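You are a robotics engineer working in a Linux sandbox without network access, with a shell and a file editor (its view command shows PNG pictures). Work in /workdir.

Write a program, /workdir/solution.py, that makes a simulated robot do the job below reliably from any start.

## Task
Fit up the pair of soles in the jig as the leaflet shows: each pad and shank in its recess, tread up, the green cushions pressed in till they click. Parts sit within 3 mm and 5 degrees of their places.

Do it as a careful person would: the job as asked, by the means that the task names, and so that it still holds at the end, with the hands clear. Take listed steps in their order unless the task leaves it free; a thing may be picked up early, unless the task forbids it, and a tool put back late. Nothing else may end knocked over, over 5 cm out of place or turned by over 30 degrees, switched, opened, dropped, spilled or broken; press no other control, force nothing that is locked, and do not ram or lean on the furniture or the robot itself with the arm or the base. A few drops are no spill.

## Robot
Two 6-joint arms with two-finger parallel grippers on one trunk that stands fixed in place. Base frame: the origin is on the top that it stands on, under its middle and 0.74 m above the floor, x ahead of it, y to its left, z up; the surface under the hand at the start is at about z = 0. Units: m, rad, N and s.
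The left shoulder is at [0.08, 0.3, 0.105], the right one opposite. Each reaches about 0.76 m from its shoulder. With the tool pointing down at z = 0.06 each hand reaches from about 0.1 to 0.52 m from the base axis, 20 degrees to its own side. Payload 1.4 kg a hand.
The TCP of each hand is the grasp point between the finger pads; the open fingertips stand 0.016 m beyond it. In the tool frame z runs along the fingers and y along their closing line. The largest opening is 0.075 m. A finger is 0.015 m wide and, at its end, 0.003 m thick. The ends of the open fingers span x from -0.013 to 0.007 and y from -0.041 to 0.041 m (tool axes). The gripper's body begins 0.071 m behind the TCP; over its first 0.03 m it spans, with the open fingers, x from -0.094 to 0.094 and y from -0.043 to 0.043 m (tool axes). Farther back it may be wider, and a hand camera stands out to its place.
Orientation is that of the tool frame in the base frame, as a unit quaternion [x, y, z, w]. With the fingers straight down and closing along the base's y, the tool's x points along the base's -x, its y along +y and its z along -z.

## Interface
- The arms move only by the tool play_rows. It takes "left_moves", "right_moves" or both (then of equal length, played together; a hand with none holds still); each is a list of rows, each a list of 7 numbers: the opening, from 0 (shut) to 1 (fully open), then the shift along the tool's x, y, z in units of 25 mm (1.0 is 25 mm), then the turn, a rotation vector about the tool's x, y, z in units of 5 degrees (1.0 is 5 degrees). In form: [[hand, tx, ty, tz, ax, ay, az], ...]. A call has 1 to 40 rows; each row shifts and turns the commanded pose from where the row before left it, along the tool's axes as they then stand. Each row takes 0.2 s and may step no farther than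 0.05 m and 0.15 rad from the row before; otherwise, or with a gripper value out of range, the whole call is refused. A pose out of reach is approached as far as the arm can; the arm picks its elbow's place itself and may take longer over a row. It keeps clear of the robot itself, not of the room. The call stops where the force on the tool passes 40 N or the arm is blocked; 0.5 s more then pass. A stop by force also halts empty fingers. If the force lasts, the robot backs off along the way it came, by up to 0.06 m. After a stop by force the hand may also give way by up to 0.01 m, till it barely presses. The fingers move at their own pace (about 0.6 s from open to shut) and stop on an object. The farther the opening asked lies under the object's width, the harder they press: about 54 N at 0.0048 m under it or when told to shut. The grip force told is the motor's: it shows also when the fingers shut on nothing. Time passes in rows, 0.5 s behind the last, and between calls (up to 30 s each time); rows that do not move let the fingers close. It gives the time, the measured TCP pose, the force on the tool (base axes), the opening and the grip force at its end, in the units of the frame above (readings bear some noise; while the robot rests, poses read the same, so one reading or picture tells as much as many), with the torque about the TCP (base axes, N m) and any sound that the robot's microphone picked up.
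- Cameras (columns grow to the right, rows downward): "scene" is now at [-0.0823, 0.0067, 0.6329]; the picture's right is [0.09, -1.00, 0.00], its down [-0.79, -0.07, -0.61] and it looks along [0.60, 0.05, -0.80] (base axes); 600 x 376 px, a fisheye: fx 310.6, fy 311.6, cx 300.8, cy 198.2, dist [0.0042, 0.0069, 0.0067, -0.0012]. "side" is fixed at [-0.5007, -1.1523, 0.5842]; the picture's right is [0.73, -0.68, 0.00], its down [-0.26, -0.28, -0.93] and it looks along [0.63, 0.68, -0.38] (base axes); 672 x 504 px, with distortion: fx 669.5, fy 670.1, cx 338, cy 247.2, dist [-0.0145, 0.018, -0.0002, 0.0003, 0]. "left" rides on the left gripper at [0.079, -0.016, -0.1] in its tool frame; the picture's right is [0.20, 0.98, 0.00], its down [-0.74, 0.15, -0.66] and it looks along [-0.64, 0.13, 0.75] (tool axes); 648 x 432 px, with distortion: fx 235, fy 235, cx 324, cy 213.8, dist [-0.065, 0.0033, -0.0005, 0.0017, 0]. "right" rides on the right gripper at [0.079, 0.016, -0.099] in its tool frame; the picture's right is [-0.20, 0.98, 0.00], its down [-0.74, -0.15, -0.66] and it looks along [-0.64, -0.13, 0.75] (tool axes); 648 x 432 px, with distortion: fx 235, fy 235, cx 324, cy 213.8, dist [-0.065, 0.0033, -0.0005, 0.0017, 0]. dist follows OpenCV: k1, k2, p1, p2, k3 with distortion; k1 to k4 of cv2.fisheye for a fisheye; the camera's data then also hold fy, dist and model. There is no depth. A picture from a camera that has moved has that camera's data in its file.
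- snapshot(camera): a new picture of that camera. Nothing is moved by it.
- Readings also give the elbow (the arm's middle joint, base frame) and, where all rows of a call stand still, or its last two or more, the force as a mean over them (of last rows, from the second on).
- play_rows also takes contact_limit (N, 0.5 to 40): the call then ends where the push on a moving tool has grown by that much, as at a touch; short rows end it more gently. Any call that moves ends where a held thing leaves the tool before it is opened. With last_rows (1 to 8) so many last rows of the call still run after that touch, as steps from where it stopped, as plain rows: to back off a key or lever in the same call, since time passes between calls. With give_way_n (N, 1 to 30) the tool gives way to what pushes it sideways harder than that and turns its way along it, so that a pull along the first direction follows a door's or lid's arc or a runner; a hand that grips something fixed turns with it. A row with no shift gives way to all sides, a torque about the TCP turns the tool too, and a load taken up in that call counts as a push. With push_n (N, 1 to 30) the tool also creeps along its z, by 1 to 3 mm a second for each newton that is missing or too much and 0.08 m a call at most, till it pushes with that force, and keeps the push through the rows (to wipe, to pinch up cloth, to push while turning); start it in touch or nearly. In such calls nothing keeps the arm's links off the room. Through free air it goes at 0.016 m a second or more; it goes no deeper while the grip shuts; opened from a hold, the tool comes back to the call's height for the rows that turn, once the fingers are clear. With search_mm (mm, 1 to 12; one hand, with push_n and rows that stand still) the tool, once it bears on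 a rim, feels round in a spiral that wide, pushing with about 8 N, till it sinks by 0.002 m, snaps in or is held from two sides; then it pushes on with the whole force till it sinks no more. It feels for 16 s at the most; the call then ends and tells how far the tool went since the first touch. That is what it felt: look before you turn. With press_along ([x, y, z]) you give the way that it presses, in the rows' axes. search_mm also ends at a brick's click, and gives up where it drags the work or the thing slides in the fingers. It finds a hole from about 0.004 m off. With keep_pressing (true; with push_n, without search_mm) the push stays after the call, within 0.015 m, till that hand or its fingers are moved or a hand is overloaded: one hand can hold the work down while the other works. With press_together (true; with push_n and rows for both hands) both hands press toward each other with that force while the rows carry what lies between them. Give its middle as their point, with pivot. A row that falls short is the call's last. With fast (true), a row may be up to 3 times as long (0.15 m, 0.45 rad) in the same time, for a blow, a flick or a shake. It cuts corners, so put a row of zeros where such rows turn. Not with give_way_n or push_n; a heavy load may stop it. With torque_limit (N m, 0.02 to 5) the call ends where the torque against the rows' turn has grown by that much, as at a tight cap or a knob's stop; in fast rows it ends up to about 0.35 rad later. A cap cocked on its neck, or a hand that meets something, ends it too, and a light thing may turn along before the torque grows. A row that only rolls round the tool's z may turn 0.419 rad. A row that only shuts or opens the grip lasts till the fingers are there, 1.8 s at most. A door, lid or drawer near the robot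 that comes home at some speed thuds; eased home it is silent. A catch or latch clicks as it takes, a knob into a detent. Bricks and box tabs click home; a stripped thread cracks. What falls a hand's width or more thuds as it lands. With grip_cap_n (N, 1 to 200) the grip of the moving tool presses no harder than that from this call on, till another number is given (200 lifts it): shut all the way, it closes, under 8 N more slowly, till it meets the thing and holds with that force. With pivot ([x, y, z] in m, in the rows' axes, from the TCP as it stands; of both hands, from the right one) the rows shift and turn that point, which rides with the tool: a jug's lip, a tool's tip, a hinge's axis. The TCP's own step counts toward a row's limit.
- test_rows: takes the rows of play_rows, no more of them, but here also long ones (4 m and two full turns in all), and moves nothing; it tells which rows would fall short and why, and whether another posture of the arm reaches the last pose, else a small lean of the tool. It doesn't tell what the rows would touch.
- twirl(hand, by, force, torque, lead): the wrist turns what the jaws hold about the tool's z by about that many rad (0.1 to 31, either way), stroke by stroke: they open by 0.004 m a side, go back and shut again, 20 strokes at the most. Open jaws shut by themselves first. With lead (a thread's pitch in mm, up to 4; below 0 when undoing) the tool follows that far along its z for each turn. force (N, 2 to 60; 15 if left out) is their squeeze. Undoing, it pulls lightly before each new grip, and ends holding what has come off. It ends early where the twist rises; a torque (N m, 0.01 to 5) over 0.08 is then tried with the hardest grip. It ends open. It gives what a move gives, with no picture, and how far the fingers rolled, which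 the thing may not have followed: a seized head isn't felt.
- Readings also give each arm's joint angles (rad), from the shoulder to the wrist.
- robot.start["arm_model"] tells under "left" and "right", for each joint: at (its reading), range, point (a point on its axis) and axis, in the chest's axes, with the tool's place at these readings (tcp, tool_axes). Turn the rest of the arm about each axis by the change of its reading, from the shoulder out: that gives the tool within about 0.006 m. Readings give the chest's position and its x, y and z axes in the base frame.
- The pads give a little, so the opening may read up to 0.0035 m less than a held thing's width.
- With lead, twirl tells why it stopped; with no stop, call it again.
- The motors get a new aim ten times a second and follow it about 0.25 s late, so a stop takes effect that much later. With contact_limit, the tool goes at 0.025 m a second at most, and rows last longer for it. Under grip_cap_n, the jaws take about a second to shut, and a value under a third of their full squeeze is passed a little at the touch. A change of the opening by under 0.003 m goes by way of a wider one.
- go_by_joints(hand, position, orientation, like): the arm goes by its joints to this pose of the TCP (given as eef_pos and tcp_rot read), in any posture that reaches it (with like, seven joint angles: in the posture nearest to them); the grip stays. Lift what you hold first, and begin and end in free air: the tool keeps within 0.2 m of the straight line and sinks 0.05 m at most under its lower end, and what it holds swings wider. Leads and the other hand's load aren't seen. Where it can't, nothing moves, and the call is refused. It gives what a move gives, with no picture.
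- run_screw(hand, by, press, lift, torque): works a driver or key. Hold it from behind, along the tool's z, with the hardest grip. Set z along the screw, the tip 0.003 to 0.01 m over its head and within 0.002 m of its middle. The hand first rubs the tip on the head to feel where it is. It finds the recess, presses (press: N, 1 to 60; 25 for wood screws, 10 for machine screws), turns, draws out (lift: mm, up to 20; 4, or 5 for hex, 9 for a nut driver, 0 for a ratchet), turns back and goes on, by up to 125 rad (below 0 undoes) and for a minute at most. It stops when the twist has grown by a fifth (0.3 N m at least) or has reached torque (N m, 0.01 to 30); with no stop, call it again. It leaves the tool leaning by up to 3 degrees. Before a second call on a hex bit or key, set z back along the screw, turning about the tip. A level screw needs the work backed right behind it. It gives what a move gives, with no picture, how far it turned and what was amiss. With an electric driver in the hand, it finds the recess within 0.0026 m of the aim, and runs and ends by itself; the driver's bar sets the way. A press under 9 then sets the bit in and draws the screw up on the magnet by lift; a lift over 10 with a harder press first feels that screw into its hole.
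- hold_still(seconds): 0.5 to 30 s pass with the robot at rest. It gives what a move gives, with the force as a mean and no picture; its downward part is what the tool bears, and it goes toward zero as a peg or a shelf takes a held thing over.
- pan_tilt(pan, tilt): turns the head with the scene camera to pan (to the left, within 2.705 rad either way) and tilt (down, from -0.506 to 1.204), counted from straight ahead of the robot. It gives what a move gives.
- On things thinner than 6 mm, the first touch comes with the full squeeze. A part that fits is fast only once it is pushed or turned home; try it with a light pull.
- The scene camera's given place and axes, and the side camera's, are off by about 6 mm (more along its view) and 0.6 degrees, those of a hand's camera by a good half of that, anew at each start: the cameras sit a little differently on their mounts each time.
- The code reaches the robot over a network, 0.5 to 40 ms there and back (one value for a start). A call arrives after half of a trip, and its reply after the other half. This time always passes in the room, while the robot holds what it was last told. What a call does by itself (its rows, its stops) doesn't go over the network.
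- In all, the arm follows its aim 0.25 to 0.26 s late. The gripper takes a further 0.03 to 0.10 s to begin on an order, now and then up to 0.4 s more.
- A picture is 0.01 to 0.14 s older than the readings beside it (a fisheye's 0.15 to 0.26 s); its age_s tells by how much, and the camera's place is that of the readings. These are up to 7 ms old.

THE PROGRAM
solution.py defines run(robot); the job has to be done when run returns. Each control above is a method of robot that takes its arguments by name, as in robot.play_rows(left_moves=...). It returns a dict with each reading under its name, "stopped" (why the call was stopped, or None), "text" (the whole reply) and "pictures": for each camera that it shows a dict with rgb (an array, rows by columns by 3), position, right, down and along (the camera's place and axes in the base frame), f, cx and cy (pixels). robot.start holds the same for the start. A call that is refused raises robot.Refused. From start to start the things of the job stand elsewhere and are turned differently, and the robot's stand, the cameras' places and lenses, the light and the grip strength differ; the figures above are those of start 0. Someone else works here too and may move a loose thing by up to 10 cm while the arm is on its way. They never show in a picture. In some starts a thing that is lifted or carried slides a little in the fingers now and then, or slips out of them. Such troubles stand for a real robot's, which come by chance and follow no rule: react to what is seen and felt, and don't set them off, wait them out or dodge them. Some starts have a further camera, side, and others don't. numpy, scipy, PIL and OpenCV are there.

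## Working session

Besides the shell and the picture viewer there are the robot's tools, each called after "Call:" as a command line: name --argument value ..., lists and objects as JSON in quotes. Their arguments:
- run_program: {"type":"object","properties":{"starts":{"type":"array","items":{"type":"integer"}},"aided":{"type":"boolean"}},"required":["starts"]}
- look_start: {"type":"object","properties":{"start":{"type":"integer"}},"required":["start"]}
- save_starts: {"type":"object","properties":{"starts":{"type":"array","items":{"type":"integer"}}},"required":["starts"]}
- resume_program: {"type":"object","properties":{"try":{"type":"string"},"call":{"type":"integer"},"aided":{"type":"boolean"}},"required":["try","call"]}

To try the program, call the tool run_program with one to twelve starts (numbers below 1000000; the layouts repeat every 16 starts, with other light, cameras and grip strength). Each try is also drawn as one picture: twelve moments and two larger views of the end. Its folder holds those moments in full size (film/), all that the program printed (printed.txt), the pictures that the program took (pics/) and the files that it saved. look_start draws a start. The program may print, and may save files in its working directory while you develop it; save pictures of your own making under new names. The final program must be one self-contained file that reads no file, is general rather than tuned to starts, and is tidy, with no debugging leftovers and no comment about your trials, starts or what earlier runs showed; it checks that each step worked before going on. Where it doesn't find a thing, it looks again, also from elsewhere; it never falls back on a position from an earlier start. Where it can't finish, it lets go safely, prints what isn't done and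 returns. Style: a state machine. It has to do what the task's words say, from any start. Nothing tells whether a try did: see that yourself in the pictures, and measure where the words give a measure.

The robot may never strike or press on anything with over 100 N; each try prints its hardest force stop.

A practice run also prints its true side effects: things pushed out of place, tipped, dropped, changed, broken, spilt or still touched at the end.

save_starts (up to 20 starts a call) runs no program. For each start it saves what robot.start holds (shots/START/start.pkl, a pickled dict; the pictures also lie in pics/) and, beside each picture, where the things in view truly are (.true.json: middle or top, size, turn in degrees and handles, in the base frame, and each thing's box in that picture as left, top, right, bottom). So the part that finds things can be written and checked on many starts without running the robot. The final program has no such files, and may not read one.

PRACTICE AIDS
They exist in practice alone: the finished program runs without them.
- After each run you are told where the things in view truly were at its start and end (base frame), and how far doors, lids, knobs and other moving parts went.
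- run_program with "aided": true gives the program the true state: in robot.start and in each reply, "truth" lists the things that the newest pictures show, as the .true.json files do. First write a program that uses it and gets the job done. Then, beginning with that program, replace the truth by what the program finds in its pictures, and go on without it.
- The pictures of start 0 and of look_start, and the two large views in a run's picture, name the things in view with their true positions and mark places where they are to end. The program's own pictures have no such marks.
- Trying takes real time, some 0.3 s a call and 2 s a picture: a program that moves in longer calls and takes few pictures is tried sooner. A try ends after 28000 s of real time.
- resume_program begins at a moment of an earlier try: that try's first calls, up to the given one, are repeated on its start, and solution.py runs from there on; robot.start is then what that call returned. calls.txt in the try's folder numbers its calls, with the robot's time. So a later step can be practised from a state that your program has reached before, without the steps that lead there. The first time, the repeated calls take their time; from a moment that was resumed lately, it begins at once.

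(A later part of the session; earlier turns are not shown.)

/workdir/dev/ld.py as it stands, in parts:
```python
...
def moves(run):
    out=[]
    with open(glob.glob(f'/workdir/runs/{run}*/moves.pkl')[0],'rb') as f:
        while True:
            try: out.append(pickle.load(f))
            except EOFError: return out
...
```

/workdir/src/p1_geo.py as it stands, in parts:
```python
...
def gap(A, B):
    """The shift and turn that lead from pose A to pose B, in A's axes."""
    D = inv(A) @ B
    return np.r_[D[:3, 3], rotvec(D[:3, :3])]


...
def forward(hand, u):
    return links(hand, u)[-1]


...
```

```bash
cd /workdir; cat src/p1_geo.py
```

```text
"""Fits up a pair of soles in their jig: midsoles, then shanks and cushions, then pads.

The head camera surveys the table. Each arm is then calibrated on the jig with its hand camera. Every item goes
through the states FIND, PLAN, PICK, PLACE and CHECK, and is fetched or set down on the way where one grip
cannot take it to its place. Units are m, rad and N; a pose is a 4 x 4 matrix in the base frame.
"""
import itertools

import cv2
import numpy as np
from scipy.interpolate import CubicSpline
from scipy.ndimage import map_coordinates, median_filter
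from scipy.spatial.transform import Rotation

# ---------------------------------------------------------------------------------------------- rigid motions

UP = np.array([0.0, 0.0, 1.0])


def rx(a):
    c, s = np.cos(a), np.sin(a)
    return np.array([[1, 0, 0], [0, c, -s], [0, s, c]])


def ry(a):
    c, s = np.cos(a), np.sin(a)
    return np.array([[c, 0, s], [0, 1, 0], [-s, 0, c]])


def rz(a):
    c, s = np.cos(a), np.sin(a)
    return np.array([[c, -s, 0], [s, c, 0], [0, 0, 1]])


def rotvec(R):
    return Rotation.from_matrix(R).as_rotvec()


def rotmat(v):
    return cv2.Rodrigues(np.asarray(v, float))[0]


def pose(R, p):
    T = np.eye(4)
    T[:3, :3], T[:3, 3] = R, p
    return T


def flat(x, y, z=0.0, yaw=0.0):
    return pose(rz(yaw), [x, y, z])


def inv(T):
    return pose(T[:3, :3].T, -T[:3, :3].T @ T[:3, 3])


def apply(T, X):
    return X @ T[:3, :3].T + T[:3, 3]


def step(v):
    """The pose of a shift v[:3] and a turn v[3:]."""
    return pose(rotmat(v[3:]), v[:3])


def gap(A, B):
    """The shift and turn that lead from pose A to pose B, in A's axes."""
    D = inv(A) @ B
    return np.r_[D[:3, 3], rotvec(D[:3, :3])]


def raised(T, dz):
    return flat(0, 0, dz) @ T


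def heading(T):
    return np.arctan2(T[1, 0] - T[0, 1], T[0, 0] + T[1, 1])


def wrap(a):
    return (a + np.pi) % (2 * np.pi) - np.pi


def norm(v):
    return np.linalg.norm(v, axis=-1)


def at_height(P, z):
    return np.column_stack([P, np.broadcast_to(z, len(P))])


def distance_to_line(X, a, b):
    """How near the nearest of some points is to the straight line from a to b."""
    along = np.clip((X - a) @ (b - a) / norm(b - a) ** 2, 0, 1)
    return norm(X - a - along[:, None] * (b - a)).min()


def jacobian(f, n, eps=1e-5):
    """The value of f at the zero vector of length n, and its derivative there."""
    f0 = f(np.zeros(n))
    return f0, np.column_stack([(f(eps * e) - f0) / eps for e in np.eye(n)])


# --------------------------------------------------------------------------------------------- the arm's links
# Joints are counted as: base yaw, shoulder, elbow, wrist pitch, wrist lean, roll.

SIDE = {"left": 1.0, "right": -1.0}
BASE = {hand: np.array([0.06, 0.3 * s, 0.105]) for hand, s in SIDE.items()}
SHOULDER_OUT, UPPER_ARM, FOREARM, ELBOW_STRAIGHT, WRIST = 0.02, 0.264, 0.25225, 0.2401, 0.074
HUB = np.array([-0.044, 0.0, -0.1663])
DOWN = np.diag([-1.0, 1.0, -1.0])
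JOINT_MIN = np.array([-2.4, -1.45, 0.50, -1.47, -1.45, -2.0])
JOINT_MAX = np.array([2.4, 2.0, 3.0, 1.47, 1.45, 2.0])
TIP, FULL_OPENING = 0.016, 0.075
CAMERA_MOUNT = {hand: pose(Rotation.from_matrix([[0.2026 * s, -0.7388, -0.6428], [0.9793, 0.1529 * s, 0.133 * s],
                                                 [0, -0.6565, 0.7544]]).as_matrix(), [0.0793, -0.0163 * s, -0.1001])
                for hand, s in SIDE.items()}
# Cross-sections of a finger in the tool's frame: z, the range of x, and the range of y beyond half the opening.
FINGER = np.array([[16.1, -4.2, 5.6, 0.2, 2.6], [8.2, -11.7, 6.4, 0.1, 3.4], [-12.8, -29.7, 6.4, 0.9, 7.1],
                   [-32.3, -47.7, 6.4, 2.2, 15.5], [-60.6, -47, 9, 2, 25.1], [-74, -47, 12, 2, 28]]) / 1000
FINGER_RIM = np.array([[np.interp(z, FINGER[::-1, 0], FINGER[::-1, edge]), 0, z]
                       for z in np.linspace(-0.02, FINGER[0, 0], 72) for edge in (1, 2)])


def links(hand, u):
    """Shoulder, elbow, wrist and hub points, the wrist's axes and the tool's pose at joint angles u."""
    turned = rz(u[0])
    out = turned[:, 0]
    shoulder = BASE[hand] + SHOULDER_OUT * out
    elbow = shoulder + UPPER_ARM * (np.sin(u[1]) * out + np.cos(u[1]) * UP)
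    slope = u[1] + u[2] - ELBOW_STRAIGHT
    wrist = elbow + FOREARM * (np.sin(slope) * out + np.cos(slope) * UP)
    axes = turned @ ry(u[1] + u[2] + u[3] - np.pi)
    hub = wrist - WRIST * axes[:, 2]
    R = axes @ rx(u[4]) @ DOWN @ rz(u[5])
    return shoulder, elbow, wrist, hub, axes, pose(R, hub - R @ HUB)


def forward(hand, u):
    return links(hand, u)[-1]


def inverse(hand, T):
    """Joint angles for a tool pose, whatever their limits; None beyond the arm's length."""
    R = T[:3, :3]
    hub = apply(T, HUB) - BASE[hand]
    yaw = np.arctan2(hub[1], hub[0])
    z = rz(-yaw) @ R[:, 2]
    lean, pitch = np.arcsin(np.clip(z[1], -1, 1)), np.arctan2(z[0], -z[2])
    r = np.hypot(hub[0], hub[1]) - SHOULDER_OUT - WRIST * np.sin(pitch)
    h = hub[2] + WRIST * np.cos(pitch)
    c = (r * r + h * h - UPPER_ARM ** 2 - FOREARM ** 2) / (2 * UPPER_ARM * FOREARM)
    if abs(c) > 1:
        return None
    bend = np.arccos(c)
    shoulder = np.arctan2(r, h) - np.arctan2(FOREARM * np.sin(bend), UPPER_ARM + FOREARM * np.cos(bend))
    elbow = bend + ELBOW_STRAIGHT
    rest = (rz(yaw) @ ry(-pitch) @ rx(lean) @ DOWN).T @ R
    return np.array([yaw, shoulder, elbow, np.pi - pitch - shoulder - elbow, lean, np.arctan2(rest[1, 0], rest[0, 0])])


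def gravity_torques(hand, u):
    shoulder, elbow, wrist, hub, axes, T = links(hand, u)
    centres = np.array([(shoulder + elbow) / 2, (elbow + wrist) / 2, wrist, hub, hub + T[:3, :3] @ [0.005, 0, 0.06]])
    weights = 9.8 * np.array([1.4, 1.0, 0.4, 0.4, 0.7])
    across = axes[:, 1]

    def about(point, axis, first):
        lever = weights[first:] @ (centres[first:] - point)
        return lever[0] * axis[1] - lever[1] * axis[0]

    return np.array([0, about(shoulder, across, 0), about(elbow, across, 1), about(wrist, across, 3),
                     about(hub, axes[:, 0], 4), 0])


def finger_corners(width, side):
    """The corners of one finger's cross-sections in the tool's frame."""
    return np.array([[[x, side * (width / 2 + y), z] for x in (x0, x1) for y in (y0, y1)]
                     for z, x0, x1, y0, y1 in FINGER])


def finger_points(width, density=3):
    """Points along the edges of both fingers' lower halves."""
    corners = np.concatenate([finger_corners(width, side)[:4] for side in (-1, 1)], 1)
    return np.vstack([corners[k] + n / density * (corners[k + 1] - corners[k]) for k in range(3) for n in range(density)])


# ------------------------------------------------------------------------------------------ the things' shapes
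# Outlines of the left midsole and its recesses as x, y pairs in 0.1 mm, y toward the toe; the right one is mirrored.

MIDSOLE_OUTLINE = [
    -95, 1310, -219, 1279, -320, 1200, -394, 1093, -442, 973, -468, 847, -478, 718, -472, 588, -452, 460,
    -408, 338, -355, 220, -306, 101, -255, -19, -217, -142, -212, -271, -240, -397, -275, -522, -312, -646,
    -343, -772, -357, -900, -348, -1029, -298, -1148, -207, -1239, -90, -1294, 38, -1310, 164, -1285, 276, -1222,
    360, -1123, 400, -1001, 402, -872, 387, -743, 371, -614, 365, -485, 360, -356, 356, -226, 370, -98, 401, 28,
    428, 155, 453, 282, 474, 409, 474, 539, 456, 667, 424, 792, 377, 913, 315, 1026, 236, 1129, 142, 1218, 31, 1284]
RECESS_OUTLINES = {
    "shank": [139, 113, 116, 116, 16, 116, -4, 114, -20, 109, -32, 100, -41, 86, -76, 3, -79, -17, -77, -35, -28, -331,
              -24, -345, -17, -358, -8, -367, 5, -373, 32, -376, 100, -376, 120, -374, 131, -370, 141, -363, 149, -353,
              154, -339, 206, -38, 207, -16, 206, -4, 201, 13, 170, 87, 156, 104],
    "cushion": np.column_stack([24 + 156 * np.cos(np.arange(48) * np.pi / 24),
                                -600 + 156 * np.sin(np.arange(48) * np.pi / 24)]),
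    "toe pad": [-365, 1012, -368, 990, -362, 971, -347, 958, -322, 948, 283, 803, 301, 802, 315, 806, 328, 817, 334, 830,
                336, 845, 333, 862, 317, 899, 289, 952, 245, 1022, 217, 1059, 182, 1099, 131, 1150, 65, 1199, 14, 1226,
                -40, 1245, -60, 1249, -85, 1251, -132, 1247, -154, 1242, -180, 1232, -221, 1209, -263, 1173, -303, 1126,
                -338, 1071],
    "inner pad": [-392, 834, -399, 828, -407, 818, -411, 806, -414, 789, -418, 707, -415, 629, -408, 552, -396, 483,
                  -383, 440, -363, 387, -354, 375, -345, 367, -309, 355, -120, 309, -97, 308, -81, 313, -71, 321,
                  -64, 333, -59, 365, -59, 715, -61, 740, -68, 756, -82, 769, -103, 777, -324, 832, -365, 840, -380, 839],
    "outer pad": [93, 718, 82, 709, 74, 696, 71, 681, 69, 657, 69, 311, 70, 294, 75, 280, 82, 270, 91, 262, 124, 250,
                  324, 203, 343, 202, 360, 207, 374, 220, 385, 248, 408, 368, 417, 450, 417, 480, 413, 545, 404, 614,
                  396, 640, 388, 650, 381, 657, 358, 666, 129, 721, 110, 723],
    "heel pad": [342, -912, 337, -898, 326, -885, 313, -878, 296, -875, -256, -874, -268, -877, -279, -883, -289, -893,
                 -295, -905, -298, -927, -296, -984, -284, -1043, -272, -1073, -259, -1098, -243, -1123, -222, -1148,
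                 -179, -1186, -152, -1204, -121, -1220, -96, -1230, -55, -1242, -26, -1248, 12, -1251, 69, -1248,
                 104, -1242, 142, -1230, 192, -1208, 238, -1177, 262, -1155, 278, -1137, 297, -1113, 313, -1085,
                 332, -1036, 342, -977, 344, -932]}
# Grips on the left sole's items: a point on the closing line and that line's direction, in the sole's frame.
GRIPS = {"midsole": [(0.007, -0.0235, 0.0)],
         "shank": [(0.0064, -0.007, 0.0)],
         "cushion": [(0.0024, -0.060, k * np.pi / 6) for k in (-1, 0, 1)],
         "toe pad": [(-0.0055, 0.1055, np.radians(76.5))],
         "inner pad": [(-0.0235, 0.057, np.radians(76.5)), (-0.0235, 0.059, 0.0)],
         "outer pad": [(0.024, 0.0465, 0.0), (0.024, 0.0465, np.radians(76.5))],
         "heel pad": [(0.0023, -0.106, np.pi / 2)]}
# Turns of those grips that will do for carrying an item, though not for fitting it.
SKEWS = {"midsole": [], "shank": np.radians([-13, 13, 78, 90, 102]), "cushion": np.radians([15, 90, 105]),
         **{pad: np.radians([-13, 13]) for pad in ("toe pad", "inner pad", "outer pad", "heel pad")}}
COLOUR = {"shank": "grey", "cushion": "lime", "toe pad": "red", "inner pad": "orange", "outer pad": "blue",
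          "heel pad": "black"}
# A part's side as heights in mm, each with how far it stands out there beyond the outline.
PROFILES = {"shank": [(0, 0), (7.5, 0), (9.7, -0.8)], "cushion": [(0, 0.4), (7.5, 0.4), (9.7, -1.5)],
            "toe pad": [(0, 0), (8.5, 0), (10.7, -1)], "inner pad": [(0, 0.1), (8.5, 0.1), (10.7, -1.2)],
            "outer pad": [(0, 0.3), (8, 0.3), (10.7, -0.8)], "heel pad": [(0, -0.1), (8, -0.1), (10.7, -1.2)]}
HANDED = ("midsole", "toe pad", "inner pad", "outer pad")
PARTS = tuple(RECESS_OUTLINES)
KINDS = ("midsole",) + PARTS
JIG_HALF, JIG_TOP, POCKET_X, POCKET_FLOOR, POCKET_PLAY = np.array([0.119, 0.149]), 0.018, 0.0555, 0.010, 0.0009
MIDSOLE_HEIGHT, RECESS_DEPTH, RECESS_PLAY, TREAD_DEPTH = 0.024, 0.004, 0.0006, 0.0035
LEAN, BACK_OFF, WIGGLE = 0.26, 0.006, 0.05
LEAFLET_HALF, LEAFLET_HEIGHT, LEAFLET_LEAN = 0.21, 0.265, 0.5


class Outline:
    """A closed curve as evenly spaced points with outward normals."""

    def __init__(self, corners, spacing, smooth=False):
        if cv2.contourArea(np.float32(corners * 1000), True) < 0:
            corners = corners[::-1]
        loop = np.vstack([corners, corners[:1]])
        along = np.r_[0, np.cumsum(norm(np.diff(loop, axis=0)))]
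        t = np.linspace(0, along[-1], int(along[-1] / spacing), endpoint=False)
        if smooth:
            self.points = CubicSpline(along, loop, bc_type="periodic")(t)
        else:
            self.points = np.column_stack([np.interp(t, along, loop[:, k]) for k in (0, 1)])
        tangent = np.roll(self.points, -1, 0) - np.roll(self.points, 1, 0)
        self.normals = tangent[:, ::-1] * [1, -1] / norm(tangent)[:, None]

    def grown(self, by):
        return self.points + self.normals * np.reshape(by, (-1, 1))


class Shape:
    """An item of the left (mirror 1) or right (mirror -1) sole. Its frame lies in the middle of its underside."""

    def __init__(self, kind, mirror):
        self.kind, self.mirror = kind, mirror
        self.name = ("left " if mirror > 0 else "right ") + kind
        sole = kind == "midsole"
        corners = np.reshape(MIDSOLE_OUTLINE if sole else RECESS_OUTLINES[kind], (-1, 2)) * [mirror, 1] / 1e4
        middle = np.zeros(2) if sole else (corners.min(0) + corners.max(0)) / 2
        self.outline = Outline(corners - middle, 0.003 if sole else 0.0015, sole)
        if sole:
            self.height = MIDSOLE_HEIGHT
            self.seat = flat(mirror * POCKET_X, 0, POCKET_FLOOR)
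            self.recess = self.outline.grown(POCKET_PLAY)
        else:
            self.height = 0.011 if kind.endswith("pad") else 0.010
            self.seat = flat(*middle, MIDSOLE_HEIGHT - RECESS_DEPTH)
            self.recess = self.outline.points
            self.outline.points = self.outline.grown(-RECESS_PLAY)
        self.radius = norm(self.outline.points).max()
        self.grips = [self.centred(np.array([x * mirror, y]) - middle, a * mirror) for x, y, a in GRIPS[kind]]
        self.rough_grips = [self.centred(point, angle + skew) for point, angle, _ in self.grips for skew in SKEWS[kind]]
        self.leeways = {} if sole else {lead: self.leeway(lead) for lead in np.radians(np.arange(0, 360, 15))}

    def centred(self, point, angle):
        """The middle, direction and width of the grip along the line through a point."""
        line = np.array([np.cos(angle), np.sin(angle)])
        offsets = self.outline.points - point
        along = (offsets @ line)[np.abs(offsets @ [-line[1], line[0]]) < 0.004]
        return point + line * (along.max() + along.min()) / 2, angle, along.max() - along.min()

    def silhouette(self, eye, low=0.0, high=1.0):
        """The points that bound a layer of the item as seen from a place in its frame, and their outward normals."""
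        rim = self.outline
        levels = np.clip(np.array(PROFILES[self.kind]) / 1000, [low, -1], [high, 1])
        away = np.sum((rim.points - eye[:2]) * rim.normals, 1) / eye[2]
        z, grow = levels[np.argmax(away[:, None] * levels[:, 0] + levels[:, 1], 1)].T
        return at_height(rim.grown(grow), z), at_height(rim.normals, 0)

    def corner(self, lead):
        """The point of the underside that lies farthest along a bearing."""
        return np.array([*self.outline.points[np.argmax(self.outline.points @ rz(lead)[:2, 0])], 0])

    def leaning(self, lead, tilt, forward, height, twist=0.0):
        """The part's pose in its seat's frame when it leans toward a bearing, its corner shifted forward and up."""
        ahead, across, corner = rz(lead)[:, 0], rz(lead)[:, 1], self.corner(lead)
        R = rz(twist) @ rotmat(tilt * across)
        return pose(R, corner + forward * ahead + height * UP - R @ corner)

    def leeway(self, lead):
        """How far off its aim the part may be for its lowest corner to dip into the recess."""
        X = apply(self.leaning(lead, LEAN, -BACK_OFF, RECESS_DEPTH / 2), at_height(self.outline.points, 0))
        return min(cv2.pointPolygonTest(np.float32(self.recess * 1000), tuple(x * 1000), True) / 1000
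                   for x in X[X[:, 2] < RECESS_DEPTH, :2])

    def hull(self):
        points = self.outline.points[::6]
        return np.vstack([at_height(points, 0), at_height(points, self.height)])


SHAPES = {(kind, mirror): Shape(kind, mirror) for kind in KINDS for mirror in (1, -1)}


def pocket_edges():
    """The rims of the jig's pockets, with normals that lead from bright to dark."""
    soles = [SHAPES["midsole", mirror] for mirror in (1, -1)]
    return (np.vstack([at_height(s.recess + s.seat[:2, 3], JIG_TOP) for s in soles]),
            np.vstack([at_height(-s.outline.normals, 0) for s in soles]))


def midsole_edges(mirror, recesses=PARTS):
    """The rims on a midsole's top, with normals that lead from bright to dark."""
    rim = SHAPES["midsole", mirror].outline
    points, normals = [rim.points], [rim.normals]
    for kind in recesses:
        shape = SHAPES[kind, mirror]
        points.append(shape.recess[::2] + shape.seat[:2, 3])
        normals.append(-shape.outline.normals[::2])
    return at_height(np.vstack(points), MIDSOLE_HEIGHT), at_height(np.vstack(normals), 0)
```

```bash
cd /workdir/runs/031_start106; sed -n 470,625p log.txt | cut -c1-230
```

```text
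[ 739.8]    pic 95 place
[ 739.8]    place 0.9 0.48 [ 1.3 -0.  -0.2  0.7 -0.4 -5.7]
[ 753.2]    pic 96 place
[ 753.2]    place 0.95 0.36 [ 0.1 -0.6 -0.6 -0.4 -0.   7.2]
[ 753.2] TRIAL right toe pad 330 [ -0.6  -0.4   0.7  -1.   -1.8 -19.2] ([0.472, -0.017, 0.036], -90.0, 0, [0.03, 0.041])
[ 756.1] CK 527 check right toe pad
[ 756.1]    pic 97 check
[ 756.1]    place 0.93 0.54 [ 1.  -0.6 -0.7 -0.2 -0.1  3.4]
[ 756.1]    sits right toe pad 1.2 1.0 ([0.472, -0.017, 0.036], -90.0, 0, [0.03, 0.041])
[ 756.1] CK 528 choose right toe pad
[ 756.1] CK 528 find right inner pad
[ 760.3]    pic 98 find
[ 760.3]    match right inner pad 0.97 1.0 [ 0.3649  0.2866 -0.    ] -6.5 [ 0.5  0.3 -0.  -0.   0.   1. ]
[ 760.3] CK 531 plan right inner pad
[ 760.3] plan right inner pad ('left', np.float64(-20.0), True, array([ 0.4288, -0.0392]))
[ 760.3] CK 531 pick right inner pad
[ 765.1]    pic 99 pick
[ 765.1]    match right inner pad 0.89 1.0 [ 0.3672  0.2863 -0.    ] -6.4 [ 2.3 -0.1 -0.  -0.   0.   1. ]
[ 766.8]    settle [-1.4 -0.4 -0.3 -2.3  8.3 -6.9]
[ 767.5]    rest [-0.6 -0.5 -0.2]
[ 769.0]    width 43.5 of 44.8 [ 0.7 -0.3  0.   4.2  5.4  7.8]
[ 770.5]    pic 100 pick
[ 770.5]    held 0.84 0.66 1 [ -0.4  -0.4  -0.    0.   -0.  -10.2] ([0.362, 0.284, 0.037], -6.0, 0, [0.031, 0.043]) 0.030568243372389475
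[ 770.5] CK 541 place right inner pad
[ 777.2]    pic 101 place
[ 777.2]    place 0.83 0.46 [ 1.4 -0.7 -1.   0.5 -0.1 -1.5]
[ 790.6]    pic 102 place
[ 790.6]    place 0.81 0.36 [ 0.1 -0.2  1.1 -0.1 -0.3  5.5]
[ 790.6] TRIAL right inner pad 315 [ -0.    0.6   0.7   1.8  -2.1 -14.3] ([0.427, -0.039, 0.036], -90.0, 0, [0.031, 0.042])
[ 792.5] !! None ["left hand out of reach, approached as far as the arm can: row 1 (row 1: the arm can't take that pose from this posture; short by 0.0 m and 0.052 rad)"]
[ 792.5] SETBACK place the left arm fell short: out of reach
[ 792.5] CK 554 recover right inner pad
[ 793.9] CK 556 choose right inner pad
[ 793.9] CK 556 find outer pad
[ 793.9]    rehearsal: left hand would fall short: row 1 (row 1: joint 4 at its end (1 is at the shoulder); short by 0.02 m and 0.035 rad; another posture of the arm reaches the last pose)
[ 793.9]    rehearsal: left hand would fall short: row 1 (row 1: joint 4 at its end (1 is at the shoulder); short by 0.019 m and 0.035 rad; another posture of the arm reaches the last pose)
[ 793.9]    rehearsal: left hand would fall short: row 1 (row 1: joint 4 at its end (1 is at the shoulder); short by 0.021 m and 0.035 rad; another posture of the arm reaches the last pose)
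[ 793.9]    rehearsal: left hand would fall short: row 1 (row 1: joint 4 at its end (1 is at the shoulder); short by 0.021 m and 0.035 rad; another posture of the arm reaches the last pose)
[ 793.9]    rehearsal: left hand would fall short: row 1 (row 1: joint 4 at its end (1 is at the shoulder); short by 0.023 m and 0.017 rad; another posture of the arm reaches the last pose)
[ 793.9]    rehearsal: left hand would fall short: row 1 (row 1: joint 4 at its end (1 is at the shoulder); short by 0.02 m and 0.017 rad; another posture of the arm reaches the last pose)
[ 793.9]    rehearsal: left hand would fall short: row 1 (row 1: joint 4 at its end (1 is at the shoulder); short by 0.02 m and 0.017 rad; another posture of the arm reaches the last pose)
[ 793.9]    rehearsal: left hand would fall short: row 1 (row 1: joint 4 at its end (1 is at the shoulder); short by 0.022 m and 0.017 rad; another posture of the arm reaches the last pose)
[ 793.9] SETBACK find no free path for the left arm
[ 793.9] CK 564 recover outer pad
[ 793.9]    rehearsal: left hand would fall short: row 1 (row 1: joint 4 at its end (1 is at the shoulder); short by 0.021 m and 0.017 rad; no clear posture reaches the last pose from here; it does with the tool turned by [0.052, 
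[ 795.6] !! None ['left hand out of reach, approached as far as the arm can: row 1 (row 1: joint 4 at its end (1 is at the shoulder); short by 0.019 m and 0.035 rad)']
[ 795.6] SETBACK recover the left arm fell short: out of reach
[ 795.6] CK 566 recover outer pad
[ 805.4]    in step [ 0.0092  0.0083 -0.0108  0.0196 -0.0085  0.0116]
[ 805.4] CK 573 choose outer pad
[ 805.4] CK 573 find heel pad
[ 809.9]    pic 103 find
[ 809.9]    match left heel pad 0.97 1.0 [ 0.5297  0.3762 -0.    ] -111.8 [   -3.4     2.5    -0.      0.      0.  -1951.9]
[ 809.9] CK 576 plan left heel pad
[ 809.9] plan right heel pad ('left', np.float64(-20.0), False, array([0.3, 0.1]))
[ 809.9] CK 576 pick right heel pad
[ 816.8]    pic 104 pick
[ 816.8]    match right heel pad 0.88 1.0 [ 0.5304  0.3758 -0.    ] -111.9 [ 0.1  0.7  0.   0.   0.  -0.3]
[ 818.5]    settle [ -0.5  -1.5  -1.8  -1.3   7.3 -11. ]
[ 819.3]    settle [ 0.6 -1.3 -1.8 -1.8  0.4  3.3]
[ 820.0]    settle [  3.8   1.6   3.7   4.3 -11.3   4.1]
[ 820.8]    settle [ 2.8  1.1  3.3  2.1 -6.2 -3. ]
[ 821.6]    rest [2.1 0.7 3.9]
[ 821.6]    settle [ 2.1  0.7  3.9 -0.5 -2.7 -3.4]
[ 822.5]    settle [ 1.6  0.4  3.  -1.9 -1.7  3.8]
[ 823.5]    settle [ 0.5  0.5 -2.3 -0.7  1.3 -5.3]
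[ 824.3]    settle [ 2.8  0.8  1.8 -1.7 -7.7 -1.6]
[ 825.0]    rest [2.8 0.7 2.8]
[ 826.5]    width 35.1 of 36.4 [-2.4 -2.2 -2.2  6.1 -0.1 -4.5]
[ 828.0]    pic 105 pick
[ 828.0]    held 0.85 0.67 1 [ 0.1  0.3  0.  -0.   0.  -9.7] ([0.532, 0.368, 0.036], -112.0, 0, [0.03, 0.042]) 0.029520672042003333
[ 828.0] CK 593 set_down right heel pad
[ 838.9]    down at [0.2971 0.1023 0.0004]
[ 841.3] CK 602 find right heel pad
[ 844.9]    pic 106 find
[ 844.9]    match right heel pad 0.96 1.0 [0.2973 0.1035 0.    ] 60.9 [1.2 0.4 0.  0.  0.  9.6]
[ 844.9] CK 607 plan right heel pad
[ 844.9] plan right heel pad ('left', np.float64(0.0), True, array([ 0.265 , -0.0139]))
[ 844.9] CK 607 pick right heel pad
[ 854.1]    pic 107 pick
[ 854.1]    match right heel pad 0.91 1.0 [0.2981 0.103  0.    ] 60.8 [-0.1 -0.9  0.  -0.   0.  -0.9]
[ 855.7]    settle [-0.8  0.9  0.4  1.3  0.4 -4.8]
[ 856.4]    rest [-0.3  0.6  0.3]
[ 857.4]    width 35.3 of 36.4 [-0.3  0.6 -0.3  1.7 -0.9  4.9]
[ 858.9]    pic 108 pick
[ 858.9]    held 0.86 0.67 1 [ 0.4 -0.3 -0.   0.   0.  -5.2] ([0.297, 0.105, 0.037], 60.0, 0, [0.031, 0.042]) 0.0299776750011435
[ 858.9] CK 617 place right heel pad
[ 867.0]    pic 109 place
[ 867.0]    place 0.96 0.56 [ 1.2 -1.1 -0.4 -0.1 -0.3  1.6]
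[ 880.4]    pic 110 place
[ 880.4]    place 0.95 0.46 [ 0.7 -0.7 -0.1 -0.5 -0.2  8.5]
[ 880.4] TRIAL right heel pad 270 [  0.3  -0.2   0.   -9.6   1.1 -12.2] ([0.262, -0.013, 0.036], -90.0, 0, [0.03, 0.041])
[ 883.8] CK 631 check right heel pad
[ 883.8]    pic 111 check
[ 883.8]    place 0.96 0.67 [ 0.6 -1.8 -0.6 -0.4  0.1  8.8]
[ 883.8]    sits right heel pad 0.9 1.0 ([0.263, -0.013, 0.036], -90.0, 0, [0.03, 0.041])
[ 883.8] CK 632 choose right heel pad
[ 883.8] CK 632 find heel pad
[ 894.6]    pic 112 find
[ 894.6]    match left heel pad 0.95 1.0 [ 0.2915 -0.3994  0.    ] 148.3 [   1.9    2.1    0.     0.     0.  2588.7]
[ 894.6] CK 639 plan left heel pad
[ 894.6] plan left heel pad ('right', np.float64(0.0), True, array([ 0.2656, -0.1295]))
[ 894.6] CK 639 pick left heel pad
[ 898.8]    pic 113 pick
[ 898.8]    match left heel pad 0.9 1.0 [ 0.2912 -0.4004  0.    ] 148.1 [-0.3  1.1 -0.   0.   0.  -4.1]
[ 900.5]    settle [ 4.1 -0.4  3.4 20.5  7.  -6.1]
[ 901.2]    settle [ 4.6 -1.   2.2 16.   1.3 -6. ]
[ 902.2]    settle [ 5.  -1.1  2.6 14.8 -1.5 -5.6]
[ 902.9]    settle [ 4.4 -1.   2.7  8.1 -4.5 -2.9]
[ 903.8]    rest [ 6.9 -1.6  4.7]
[ 903.8]    settle [  6.9  -1.6   4.7   7.6 -11.6  -2.9]
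[ 904.5]    settle [  6.9  -1.6   4.7   7.5 -11.7  -2.9]
[ 905.3]    settle [  6.6  -1.5   4.5   7.9 -10.8  -2.9]
[ 906.0]    settle [ 4.9 -0.8  3.   9.4 -6.6 -2.8]
[ 906.8]    rest [ 5.3 -0.8  3.5]
[ 908.2]    width 35.0 of 36.4 [ -6.    2.3  -4.4 -12.8  -3.7   2.8]
[ 909.5]    settle [  5.1  -3.2   4.5   8.8 -10.1  -2.8]
[ 910.3]    settle [  5.3  -3.    4.5   8.9 -10.1  -8.5]
[ 911.0]    settle [  5.   -2.6   4.3   9.4  -8.9 -13.4]
[ 911.8]    settle [ 3.8 -1.4  2.   9.4 -6.3 -6. ]
[ 912.5]    rest [ 4.1 -1.5  2.3]
[ 912.5]    settle [ 4.1 -1.5  2.3  9.4 -7.6 -4. ]
[ 913.3]    settle [  5.3  -1.8   3.    8.1 -10.9  -7.7]
[ 914.0]    settle [  5.4  -1.7   3.    8.1 -10.9  -7.2]
[ 914.8]    settle [  5.4  -1.6   3.    7.9 -10.8  -1.4]
[ 915.5]    rest [ 7.2 -2.4  4.7]
[ 916.9]    width 0.2 of 36.4 [ -8.4   2.4  -6.2 -15.9 -11.3   1.1]
[ 918.1] SETBACK pick the fingers missed the heel pad
[ 918.1] CK 665 recover left heel pad
[ 919.5] CK 667 choose left heel pad
[ 919.5] CK 667 find left heel pad
[ 922.2]    pic 114 find
[ 922.2]    match left heel pad 0.0 1.0 [ 0.2924 -0.3985  0.    ] 148.1 [-0. -0.  0. -0.  0.  0.]
[ 922.2]    match left heel pad 0.95 1.0 [ 0.2226 -0.3549  0.    ] -173.9 [ 82.2  -0.1   0.   -0.    0.  663.4]
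[ 922.2] CK 670 plan left heel pad
[ 922.2] plan left heel pad ('right', np.float64(10.0), True, array([ 0.2656, -0.1295]))
[ 922.2] CK 670 pick left heel pad
[ 928.4]    pic 115 pick
[ 928.4]    match left heel pad 0.93 1.0 [ 0.2247 -0.3551  0.    ] -173.4 [-2.   0.3 -0.   0.   0.   8.5]
[ 930.0]    settle [  5.   -0.6   4.6  19.1   1.  -18.6]
[ 930.7]    settle [  5.9  -0.9   3.7  17.8  -4.  -18.4]
[ 931.5]    settle [  5.8  -1.1   3.3  15.4  -8.5 -18.1]
[ 932.2]    settle [  5.7  -1.    2.7  10.6  -8.1 -12.3]
[ 933.0]    rest [ 7.  -1.6  3.4]
[ 933.0]    settle [  7.   -1.6   3.4   9.9 -12.5 -14.6]
[ 933.7]    settle [  7.   -1.6   3.4   9.9 -12.7 -14.6]
[ 934.5]    settle [  5.3  -1.3   2.6  10.7  -7.6 -14.6]
[ 935.4]    settle [ 5.5 -0.8  2.5  7.8 -8.1 -8.4]
[ 936.2]    rest [ 8.4 -1.5  4.2]
[ 937.3]    width 0.1 of 36.4 [ -9.5  -3.4  -9.8  -9.9 -23.5  13.4]
[ 938.4] SETBACK pick the fingers missed the heel pad
[ 938.4] CK 686 recover left heel pad
[ 945.0] CK 692 choose left heel pad
[ 945.0] CK 692 find toe pad
[ 948.8]    pic 116 find
[ 948.8]    match left toe pad 0.96 1.0 [ 0.3815 -0.5602  0.    ] 98.7 [  -0.1   -0.2    0.    -0.     0.  1723.4]
```

```bash
cd /workdir/dev; cat ld.py | head -60; cat > w30.py <<'E'
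import sys, pickle, numpy as np
np.set_printoptions(precision=3, suppress=True, linewidth=200)
run=sys.argv[1]
M=[]
with open(f'/workdir/runs/{run}/moves.pkl','rb') as f:
    while True:
        try: M.append(pickle.load(f))
        except EOFError: break
for hand in ('left','right'):
    L=[(i,m[6]-m[4][-1]) for i,m in enumerate(M) if m[0]==hand]
    for k in range(0,len(L),25):
        c=L[k:k+25]
        print(hand,c[0][0],c[-1][0],np.mean([x[1] for x in c],0))
E
python w30.py 031_start106; python w30.py 031_start104
```

```text
import glob,pickle,sys,time
from util import *
for _f in sorted(glob.glob('/workdir/src/p[0-9]*.py')): exec(compile(open(_f).read(),_f,'exec'),globals())
from lay import truth
def draw(view,X,col=(255,0,255),im=None,k=1):
    im=np.array(view.lens['rgb']) if im is None else im
    for u,v in view.project(X): cv2.circle(im,(int((u+.5)*k*16-8),int((v+.5)*k*16-8)),10,col,-1,shift=4)
    return im
def tpose(t): return flat(t['centre'][0],t['centre'][1],t['foot_top_z'][0],np.radians(t['yaw']))
exec(open('/workdir/src/d0_head.py').read()); keep=lambda *a:None
def kept(run):
    out=[]
    with open(f'/workdir/runs/{run}/kept.pkl','rb') as f:
        while True:
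            try: out.append(pickle.load(f))
            except EOFError: return out
def kview(d,margin=4):
    v=View(dict(d['lens'],rgb=cv2.imdecode(d['png'],1)),d['place'])
    if 'tool' in d: v.hide_hand(d['tool'],d['width'],margin)
    return v
log=lambda *a:print(*a)

def moves(run):
    out=[]
    with open(glob.glob(f'/workdir/runs/{run}*/moves.pkl')[0],'rb') as f:
        while True:
            try: out.append(pickle.load(f))
            except EOFError: return out
def ck(run,call):
    import glob
    return restore(None,glob.glob(f'/workdir/runs/{run}*')[0].split('/')[-1],call)
left 0 70 [ 0.001 -0.001 -0.     0.003 -0.     0.002]
left 71 134 [ 0.002 -0.003 -0.     0.001 -0.003  0.004]
left 135 245 [ 0.    -0.007  0.003  0.    -0.002  0.   ]
left 246 270 [ 0.002  0.006 -0.003 -0.001  0.001  0.001]
left 271 295 [ 0.001  0.009 -0.016  0.012  0.004  0.   ]
left 296 320 [ 0.001 -0.001  0.003  0.001 -0.002 -0.   ]
left 321 719 [-0.001  0.001  0.005  0.001  0.003 -0.004]
right 1 39 [ 0.001 -0.001  0.002  0.003 -0.002  0.   ]
right 40 96 [ 0.001  0.     0.     0.004  0.003 -0.001]
right 97 121 [ 0.001 -0.001 -0.001  0.005  0.003  0.004]
right 122 169 [-0.004  0.013 -0.011  0.005  0.     0.005]
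right 170 194 [-0.017  0.006 -0.013  0.011  0.003 -0.01 ]
right 195 219 [-0.02   0.004 -0.013  0.012  0.012 -0.013]
right 220 328 [-0.015  0.006 -0.018  0.014  0.01  -0.001]
right 329 353 [-0.014  0.026 -0.034  0.023  0.023  0.002]
right 354 378 [-0.014  0.03  -0.039  0.03   0.02   0.003]
right 379 403 [-0.012  0.033 -0.038  0.032  0.018  0.009]
right 404 428 [-0.012  0.03  -0.051  0.037  0.017  0.001]
right 429 453 [-0.015  0.043 -0.074  0.043  0.021 -0.003]
right 454 478 [-0.018  0.02  -0.037  0.026  0.024 -0.01 ]
right 479 503 [-0.014  0.021 -0.034  0.026  0.019 -0.001]
right 504 528 [-0.007  0.03  -0.041  0.033  0.017  0.014]
right 529 553 [-0.011  0.029 -0.047  0.034  0.017  0.011]
right 554 581 [-0.02   0.022 -0.062  0.042  0.021 -0.005]
right 582 609 [-0.027 -0.015 -0.027  0.025  0.007 -0.013]
right 610 634 [-0.016  0.017 -0.038  0.028  0.022 -0.012]
right 635 659 [-0.018  0.013 -0.036  0.027  0.02  -0.012]
right 660 684 [-0.019  0.025 -0.042  0.029  0.021 -0.004]
right 685 709 [-0.009  0.036 -0.057  0.038  0.017  0.005]
right 710 718 [-0.015  0.042 -0.069  0.04   0.021 -0.   ]
left 0 58 [-0.     0.003 -0.001  0.006 -0.002 -0.001]
left 59 83 [ 0.001 -0.005  0.002  0.001 -0.001 -0.001]
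left 84 108 [-0.001  0.001 -0.     0.002 -0.001  0.   ]
left 109 211 [ 0.003 -0.002 -0.003 -0.002  0.001  0.   ]
left 212 236 [ 0.008  0.009 -0.013 -0.001  0.004  0.002]
left 237 261 [-0.007  0.009 -0.013  0.003 -0.013 -0.012]
left 262 286 [ 0.002  0.012 -0.022  0.008 -0.001 -0.007]
left 287 311 [ 0.003  0.038 -0.056  0.029 -0.001 -0.006]
left 312 336 [ 0.002  0.021 -0.034  0.018  0.003 -0.005]
left 337 361 [ 0.007  0.014 -0.023  0.007  0.006 -0.002]
left 362 451 [ 0.012  0.022 -0.029  0.013  0.009  0.005]
left 452 479 [ 0.01   0.024 -0.044  0.023  0.007  0.002]
left 480 504 [ 0.001  0.02  -0.028  0.014 -0.005 -0.009]
left 505 547 [ 0.002  0.019 -0.026  0.011 -0.001 -0.002]
left 548 575 [ 0.013  0.029 -0.048  0.024  0.01   0.003]
left 576 617 [ 0.016  0.022 -0.036  0.021  0.007  0.007]
left 618 648 [ 0.011  0.031 -0.047  0.025  0.007  0.007]
left 649 676 [ 0.013  0.04  -0.06   0.031  0.007  0.008]
left 677 704 [ 0.013  0.031 -0.051  0.028  0.007  0.008]
left 705 749 [ 0.013  0.025 -0.041  0.023  0.008  0.005]
left 750 774 [ 0.013  0.025 -0.028  0.016  0.01   0.005]
left 775 783 [ 0.007  0.015 -0.029  0.004 -0.003  0.005]
right 1 39 [ 0.001 -0.004  0.002 -0.    -0.003  0.004]
right 40 125 [-0.001 -0.002  0.003  0.003  0.002  0.001]
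right 126 150 [-0.001 -0.003 -0.003  0.003 -0.001 -0.002]
right 151 175 [-0.004 -0.003  0.002  0.003  0.001 -0.003]
right 176 390 [-0.004 -0.001 -0.     0.002 -0.003 -0.002]
right 391 415 [ 0.001 -0.002 -0.004  0.004 -0.001  0.003]
right 416 440 [ 0.    -0.002  0.003  0.002 -0.005  0.003]
right 441 563 [-0.    -0.002  0.006 -0.004 -0.005  0.001]
right 564 662 [-0.002  0.001  0.002  0.    -0.004  0.   ]
right 663 745 [ 0.001  0.004  0.001 -0.    -0.004 -0.001]
right 784 784 [ 0.001 -0.017  0.021 -0.014 -0.017  0.016]
```

```bash
cd /workdir/runs; for r in 031_start104 031_start103 031_start100 031_start113; do echo == $r; grep -n "SETBACK\|!!\|in step" $r/log.txt | grep -v "heard: snap'\]" | cut -c1-220 | head -24; done
```

```text
== 031_start104
2:[   4.6]    in step [-0.0035  0.0181 -0.0162  0.0139 -0.0055 -0.0069]
3:[   8.9]    in step [ 0.0064  0.0111 -0.0037  0.0072  0.0085  0.0079]
153:[ 224.1] SETBACK pick the right arm would come too near to the robot
294:[ 466.1] SETBACK pick the fingers missed the cushion
546:[ 862.0] SETBACK pick the fingers missed the heel pad
729:[1138.5] SETBACK pick the fingers missed the outer pad
751:[1179.7] SETBACK pick the fingers missed the outer pad
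856:[1345.8] SETBACK pick the fingers missed the outer pad
878:[1386.9] SETBACK pick the fingers missed the outer pad
926:[1469.7] SETBACK pick the fingers missed the outer pad
948:[1512.4] SETBACK pick the fingers missed the outer pad
971:[1555.8] SETBACK pick the fingers missed the outer pad
993:[1596.8] SETBACK pick the fingers missed the outer pad
1027:[1646.1] SETBACK pick the fingers missed the outer pad
1064:[1715.6] SETBACK pick the fingers missed the outer pad
== 031_start103
2:[   4.4]    in step [-0.0063  0.0184 -0.0122  0.0105 -0.     -0.0081]
3:[   8.7]    in step [ 0.0037  0.0216 -0.0137  0.0148  0.0017  0.008 ]
249:[ 413.5] SETBACK place the left shank did not go into its recess
267:[ 434.5] SETBACK pick the shank does not sit in the fingers as it should
269:[ 435.5] !! stopped in row 1 (right hand): the held thing left the tool; the commanded pose is now the measured one ['stopped in row 1 (right hand): the held thing left the tool; the commanded pose is now the measure
270:[ 435.5] SETBACK recover the right arm fell short: stopped in row 1 (right hand): the held thing left the tool; the commanded pose is now the measured one
272:[ 441.6]    in step [ 0.0056 -0.0149  0.0156 -0.01   -0.0142  0.0067]
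== 031_start100
2:[   4.5]    in step [-0.0033  0.0088 -0.004   0.0073 -0.0014 -0.0079]
3:[   8.8]    in step [ 0.0023  0.0206 -0.0106  0.0099  0.009   0.0011]
475:[ 824.9] SETBACK pick a pose is out of the right arm's reach
507:[ 864.9] SETBACK pick the fingers missed the inner pad
== 031_start113
2:[   4.4]    in step [-0.0071  0.0213 -0.0159  0.0159  0.0081 -0.01  ]
3:[   8.7]    in step [ 0.0058  0.0186 -0.0161  0.0135  0.0037  0.007 ]
507:[ 837.1] SETBACK pick the left arm would come too near to the robot
517:[ 847.3] SETBACK pick the left arm would come too near to the robot
609:[1003.3] SETBACK pick the left arm would come too near to the robot
620:[1029.2] SETBACK fetch the left arm would come too near to the robot
631:[1053.5] SETBACK fetch the left arm would come too near to the robot
```

```bash
cd /workdir/dev; cat > w31.py <<'E'
from ld import *
run,hand,a,b=sys.argv[1],sys.argv[2],int(sys.argv[3]),int(sys.argv[4])
np.set_printoptions(precision=3, suppress=True, linewidth=220)
for i,m in enumerate(moves(run)):
    if a<=i<b and m[0]==hand:
        print(i,m[1][:6].ljust(6),str(m[5]).rjust(2),m[4][-1],m[6]-m[4][-1],(gap(forward(hand,m[4][-1]),forward(hand,m[6]))*1e3).round(0))
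E
python w31.py 031_start106 right 125 185
```

```text
125 pick   17 [-0.839 -0.433  2.362  1.26  -0.118 -0.925] [-0.01   0.014 -0.013  0.011  0.012  0.014] [ -0.   1.  -1. -18.  -2.  23.]
126 recove  1 [-0.843 -0.429  2.362  1.257 -0.103 -0.926] [-0.007  0.009 -0.012  0.012 -0.002  0.01 ] [ 1. -0. -2. -6.  7. 16.]
127 find   17 [-1.15   0.02   2.045  1.391 -0.114  0.029] [ 0.004  0.022 -0.017 -0.01   0.009 -0.015] [ -7.   2.  -0.  -8.  -5. -18.]
128 pick   20 [-1.277 -0.613  2.421  1.275  0.242 -1.328] [ 0.012  0.024 -0.029  0.013 -0.022  0.036] [ 0. -2. -5. -5. 23. 26.]
129 recove  1 [-1.271 -0.596  2.405  1.273  0.235 -1.307] [ 0.003  0.01  -0.012  0.013 -0.014  0.007] [ 2.  0. -3. -6. 17.  7.]
130 recove  4 [-1.275 -0.567  2.214  1.445  0.235 -1.315] [ 0.008  0.007  0.01  -0.016 -0.013  0.022] [ 1. -1.  3.  1. 13. 14.]
131 recove 14 [-1.341  0.005  1.627  1.322 -0.103 -0.016] [ 0.001 -0.003  0.005  0.019  0.005 -0.012] [  6.   1.  -1.  -6.  21. -16.]
155 find    7 [-1.134  0.055  2.045  1.391 -0.115  0.029] [-0.011 -0.003 -0.026 -0.005  0.006 -0.006] [ -7.  -1.  -5. -11. -32.   8.]
156 pick   15 [-0.608 -0.13   2.262  1.372 -0.319 -0.662] [-0.022  0.027 -0.03  -0.004  0.013  0.009] [ -4.  -4.  -2. -17. -13.  31.]
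157 recove  1 [-0.624 -0.118  2.246  1.351 -0.319 -0.668] [-0.012  0.015 -0.013  0.018  0.008  0.01 ] [  2.   1.  -1. -23.  10.  14.]
158 recove  4 [-0.638 -0.161  2.054  1.487 -0.324 -0.673] [-0.006  0.023  0.01  -0.009  0.007  0.005] [ -2.   1.   5. -22.  14.   3.]
159 recove 15 [-1.341  0.005  1.627  1.322 -0.071 -0.016] [ 0.004  0.003 -0.001  0.025 -0.017 -0.007] [  6.  -2.  -1.  15.  27. -13.]
160 find    7 [-1.128  0.057  2.043  1.391 -0.114  0.029] [-0.01  -0.003 -0.026  0.002  0.009 -0.006] [ -5.  -1.  -6. -13. -26.   7.]
161 pick   19 [-0.8   -0.474  2.384  1.28  -0.117 -1.147] [-0.016  0.029 -0.028  0.015  0.008  0.016] [  0.  -1.  -3. -20.  -1.  30.]
162 recove  1 [-0.809 -0.455  2.369  1.281 -0.122 -1.146] [-0.013  0.01  -0.013  0.014  0.012  0.005] [  0.   1.  -1. -17.  -6.  17.]
163 recove  4 [-0.827 -0.46   2.183  1.465 -0.123 -1.156] [-0.004  0.017  0.005 -0.013  0.006  0.013] [ -2.  -1.   4. -11.  -2.  16.]
164 recove 16 [-1.341  0.005  1.627  1.322 -0.071 -0.016] [ 0.004 -0.     0.002  0.024 -0.015 -0.008] [  6.  -2.  -1.  13.  25. -14.]
165 find    7 [-1.129  0.054  2.047  1.391 -0.114  0.029] [-0.014  0.002 -0.029 -0.005  0.008 -0.008] [ -8.  -2.  -5. -13. -30.   8.]
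166 pick   16 [-0.887 -0.399  2.342  1.245 -0.119 -0.711] [-0.014  0.033 -0.032  0.018  0.003  0.013] [ -1.  -3.  -4. -16.  13.  25.]
167 recove  1 [-0.895 -0.377  2.322  1.248 -0.13  -0.713] [-0.01   0.006 -0.01   0.014  0.01   0.008] [  1.   1.  -1. -16.   2.  17.]
168 recove  4 [-0.906 -0.391  2.143  1.434 -0.133 -0.72 ] [-0.003  0.023  0.007 -0.008  0.008  0.01 ] [ -2.   1.   4. -21.  12.  10.]
169 recove 12 [-1.341  0.005  1.627  1.322 -0.071 -0.016] [ 0.006  0.002 -0.     0.024 -0.017 -0.007] [  6.  -1.  -1.  15.  26. -15.]
170 find    7 [-1.129  0.056  2.044  1.391 -0.114  0.029] [-0.013 -0.002 -0.024 -0.003  0.008 -0.006] [ -6.  -1.  -5. -13. -27.   9.]
171 pick   13 [-0.713 -0.071  2.21   1.39  -0.275 -0.508] [-0.019  0.026 -0.025 -0.003  0.013  0.012] [ -5.  -3.  -1. -18.  -7.  29.]
172 pick    3 [-0.713 -0.008  2.268  1.271 -0.275 -0.472] [-0.02   0.    -0.031  0.029  0.01  -0.018] [  2.  -3.  -6. -17.  -5.   1.]
173 pick    5 [-0.754  0.044  2.369  1.115 -0.282 -0.528] [-0.004 -0.002 -0.028  0.026  0.009  0.011] [-1. -1. -6. -7. -8. 16.]
174 pick    1 [-0.735  0.014  2.372  1.11  -0.25  -0.493] [-0.017  0.026 -0.026  0.022 -0.013 -0.018] [ 2. -5. -2. -6. 26. -8.]
175 pick    1 [-0.749  0.033  2.35   1.125 -0.258 -0.505] [-0.008  0.005 -0.004  0.008 -0.003 -0.005] [ 2. -1. -0. -5. 10. -0.]
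176 pick    1 [-0.749  0.033  2.35   1.125 -0.258 -0.505] [-0.01   0.005 -0.004  0.009 -0.003 -0.005] [ 2. -1. -0. -7. 10.  1.]
177 pick    5 [-0.733 -0.019  2.231  1.282 -0.242 -0.483] [-0.012  0.027  0.004 -0.006 -0.013 -0.011] [ 1. -3.  4. -4. 28. -6.]
178 set_do  4 [-0.738 -0.052  2.134  1.411 -0.24  -0.479] [-0.01   0.028  0.005 -0.009 -0.013 -0.013] [-0. -3.  5. -3. 26. -9.]
179 set_do 15 [0.106 0.28  1.783 1.446 0.121 0.476] [-0.02   0.027 -0.024 -0.003 -0.013 -0.026] [-10.  -3.  -1.   4.  -5.  -7.]
180 set_do  4 [0.106 0.375 1.882 1.266 0.089 0.476] [-0.019 -0.01  -0.021  0.024  0.012 -0.02 ] [ -1.  -2.  -8. -21.   1.  -3.]
181 set_do  3 [0.107 0.41  1.929 1.184 0.122 0.477] [-0.019 -0.008 -0.029  0.039 -0.01  -0.02 ] [ -2.  -5. -10.   3.  -2.  -2.]
182 set_do  1 [0.107 0.41  1.929 1.184 0.122 0.477] [-0.019 -0.008 -0.027  0.026 -0.01  -0.02 ] [ -4.  -4.  -9.  -1. -10.  -3.]
183 set_do  5 [0.065 0.348 1.791 1.343 0.09  0.427] [-0.012  0.031  0.007 -0.006  0.011  0.002] [-2. -1.  8. -1. 34. 17.]
184 find    3 [0.059 0.323 1.713 1.446 0.088 0.414] [-0.016  0.029  0.003 -0.006  0.011 -0.004] [-4. -1.  6. -6. 29. 13.]
```

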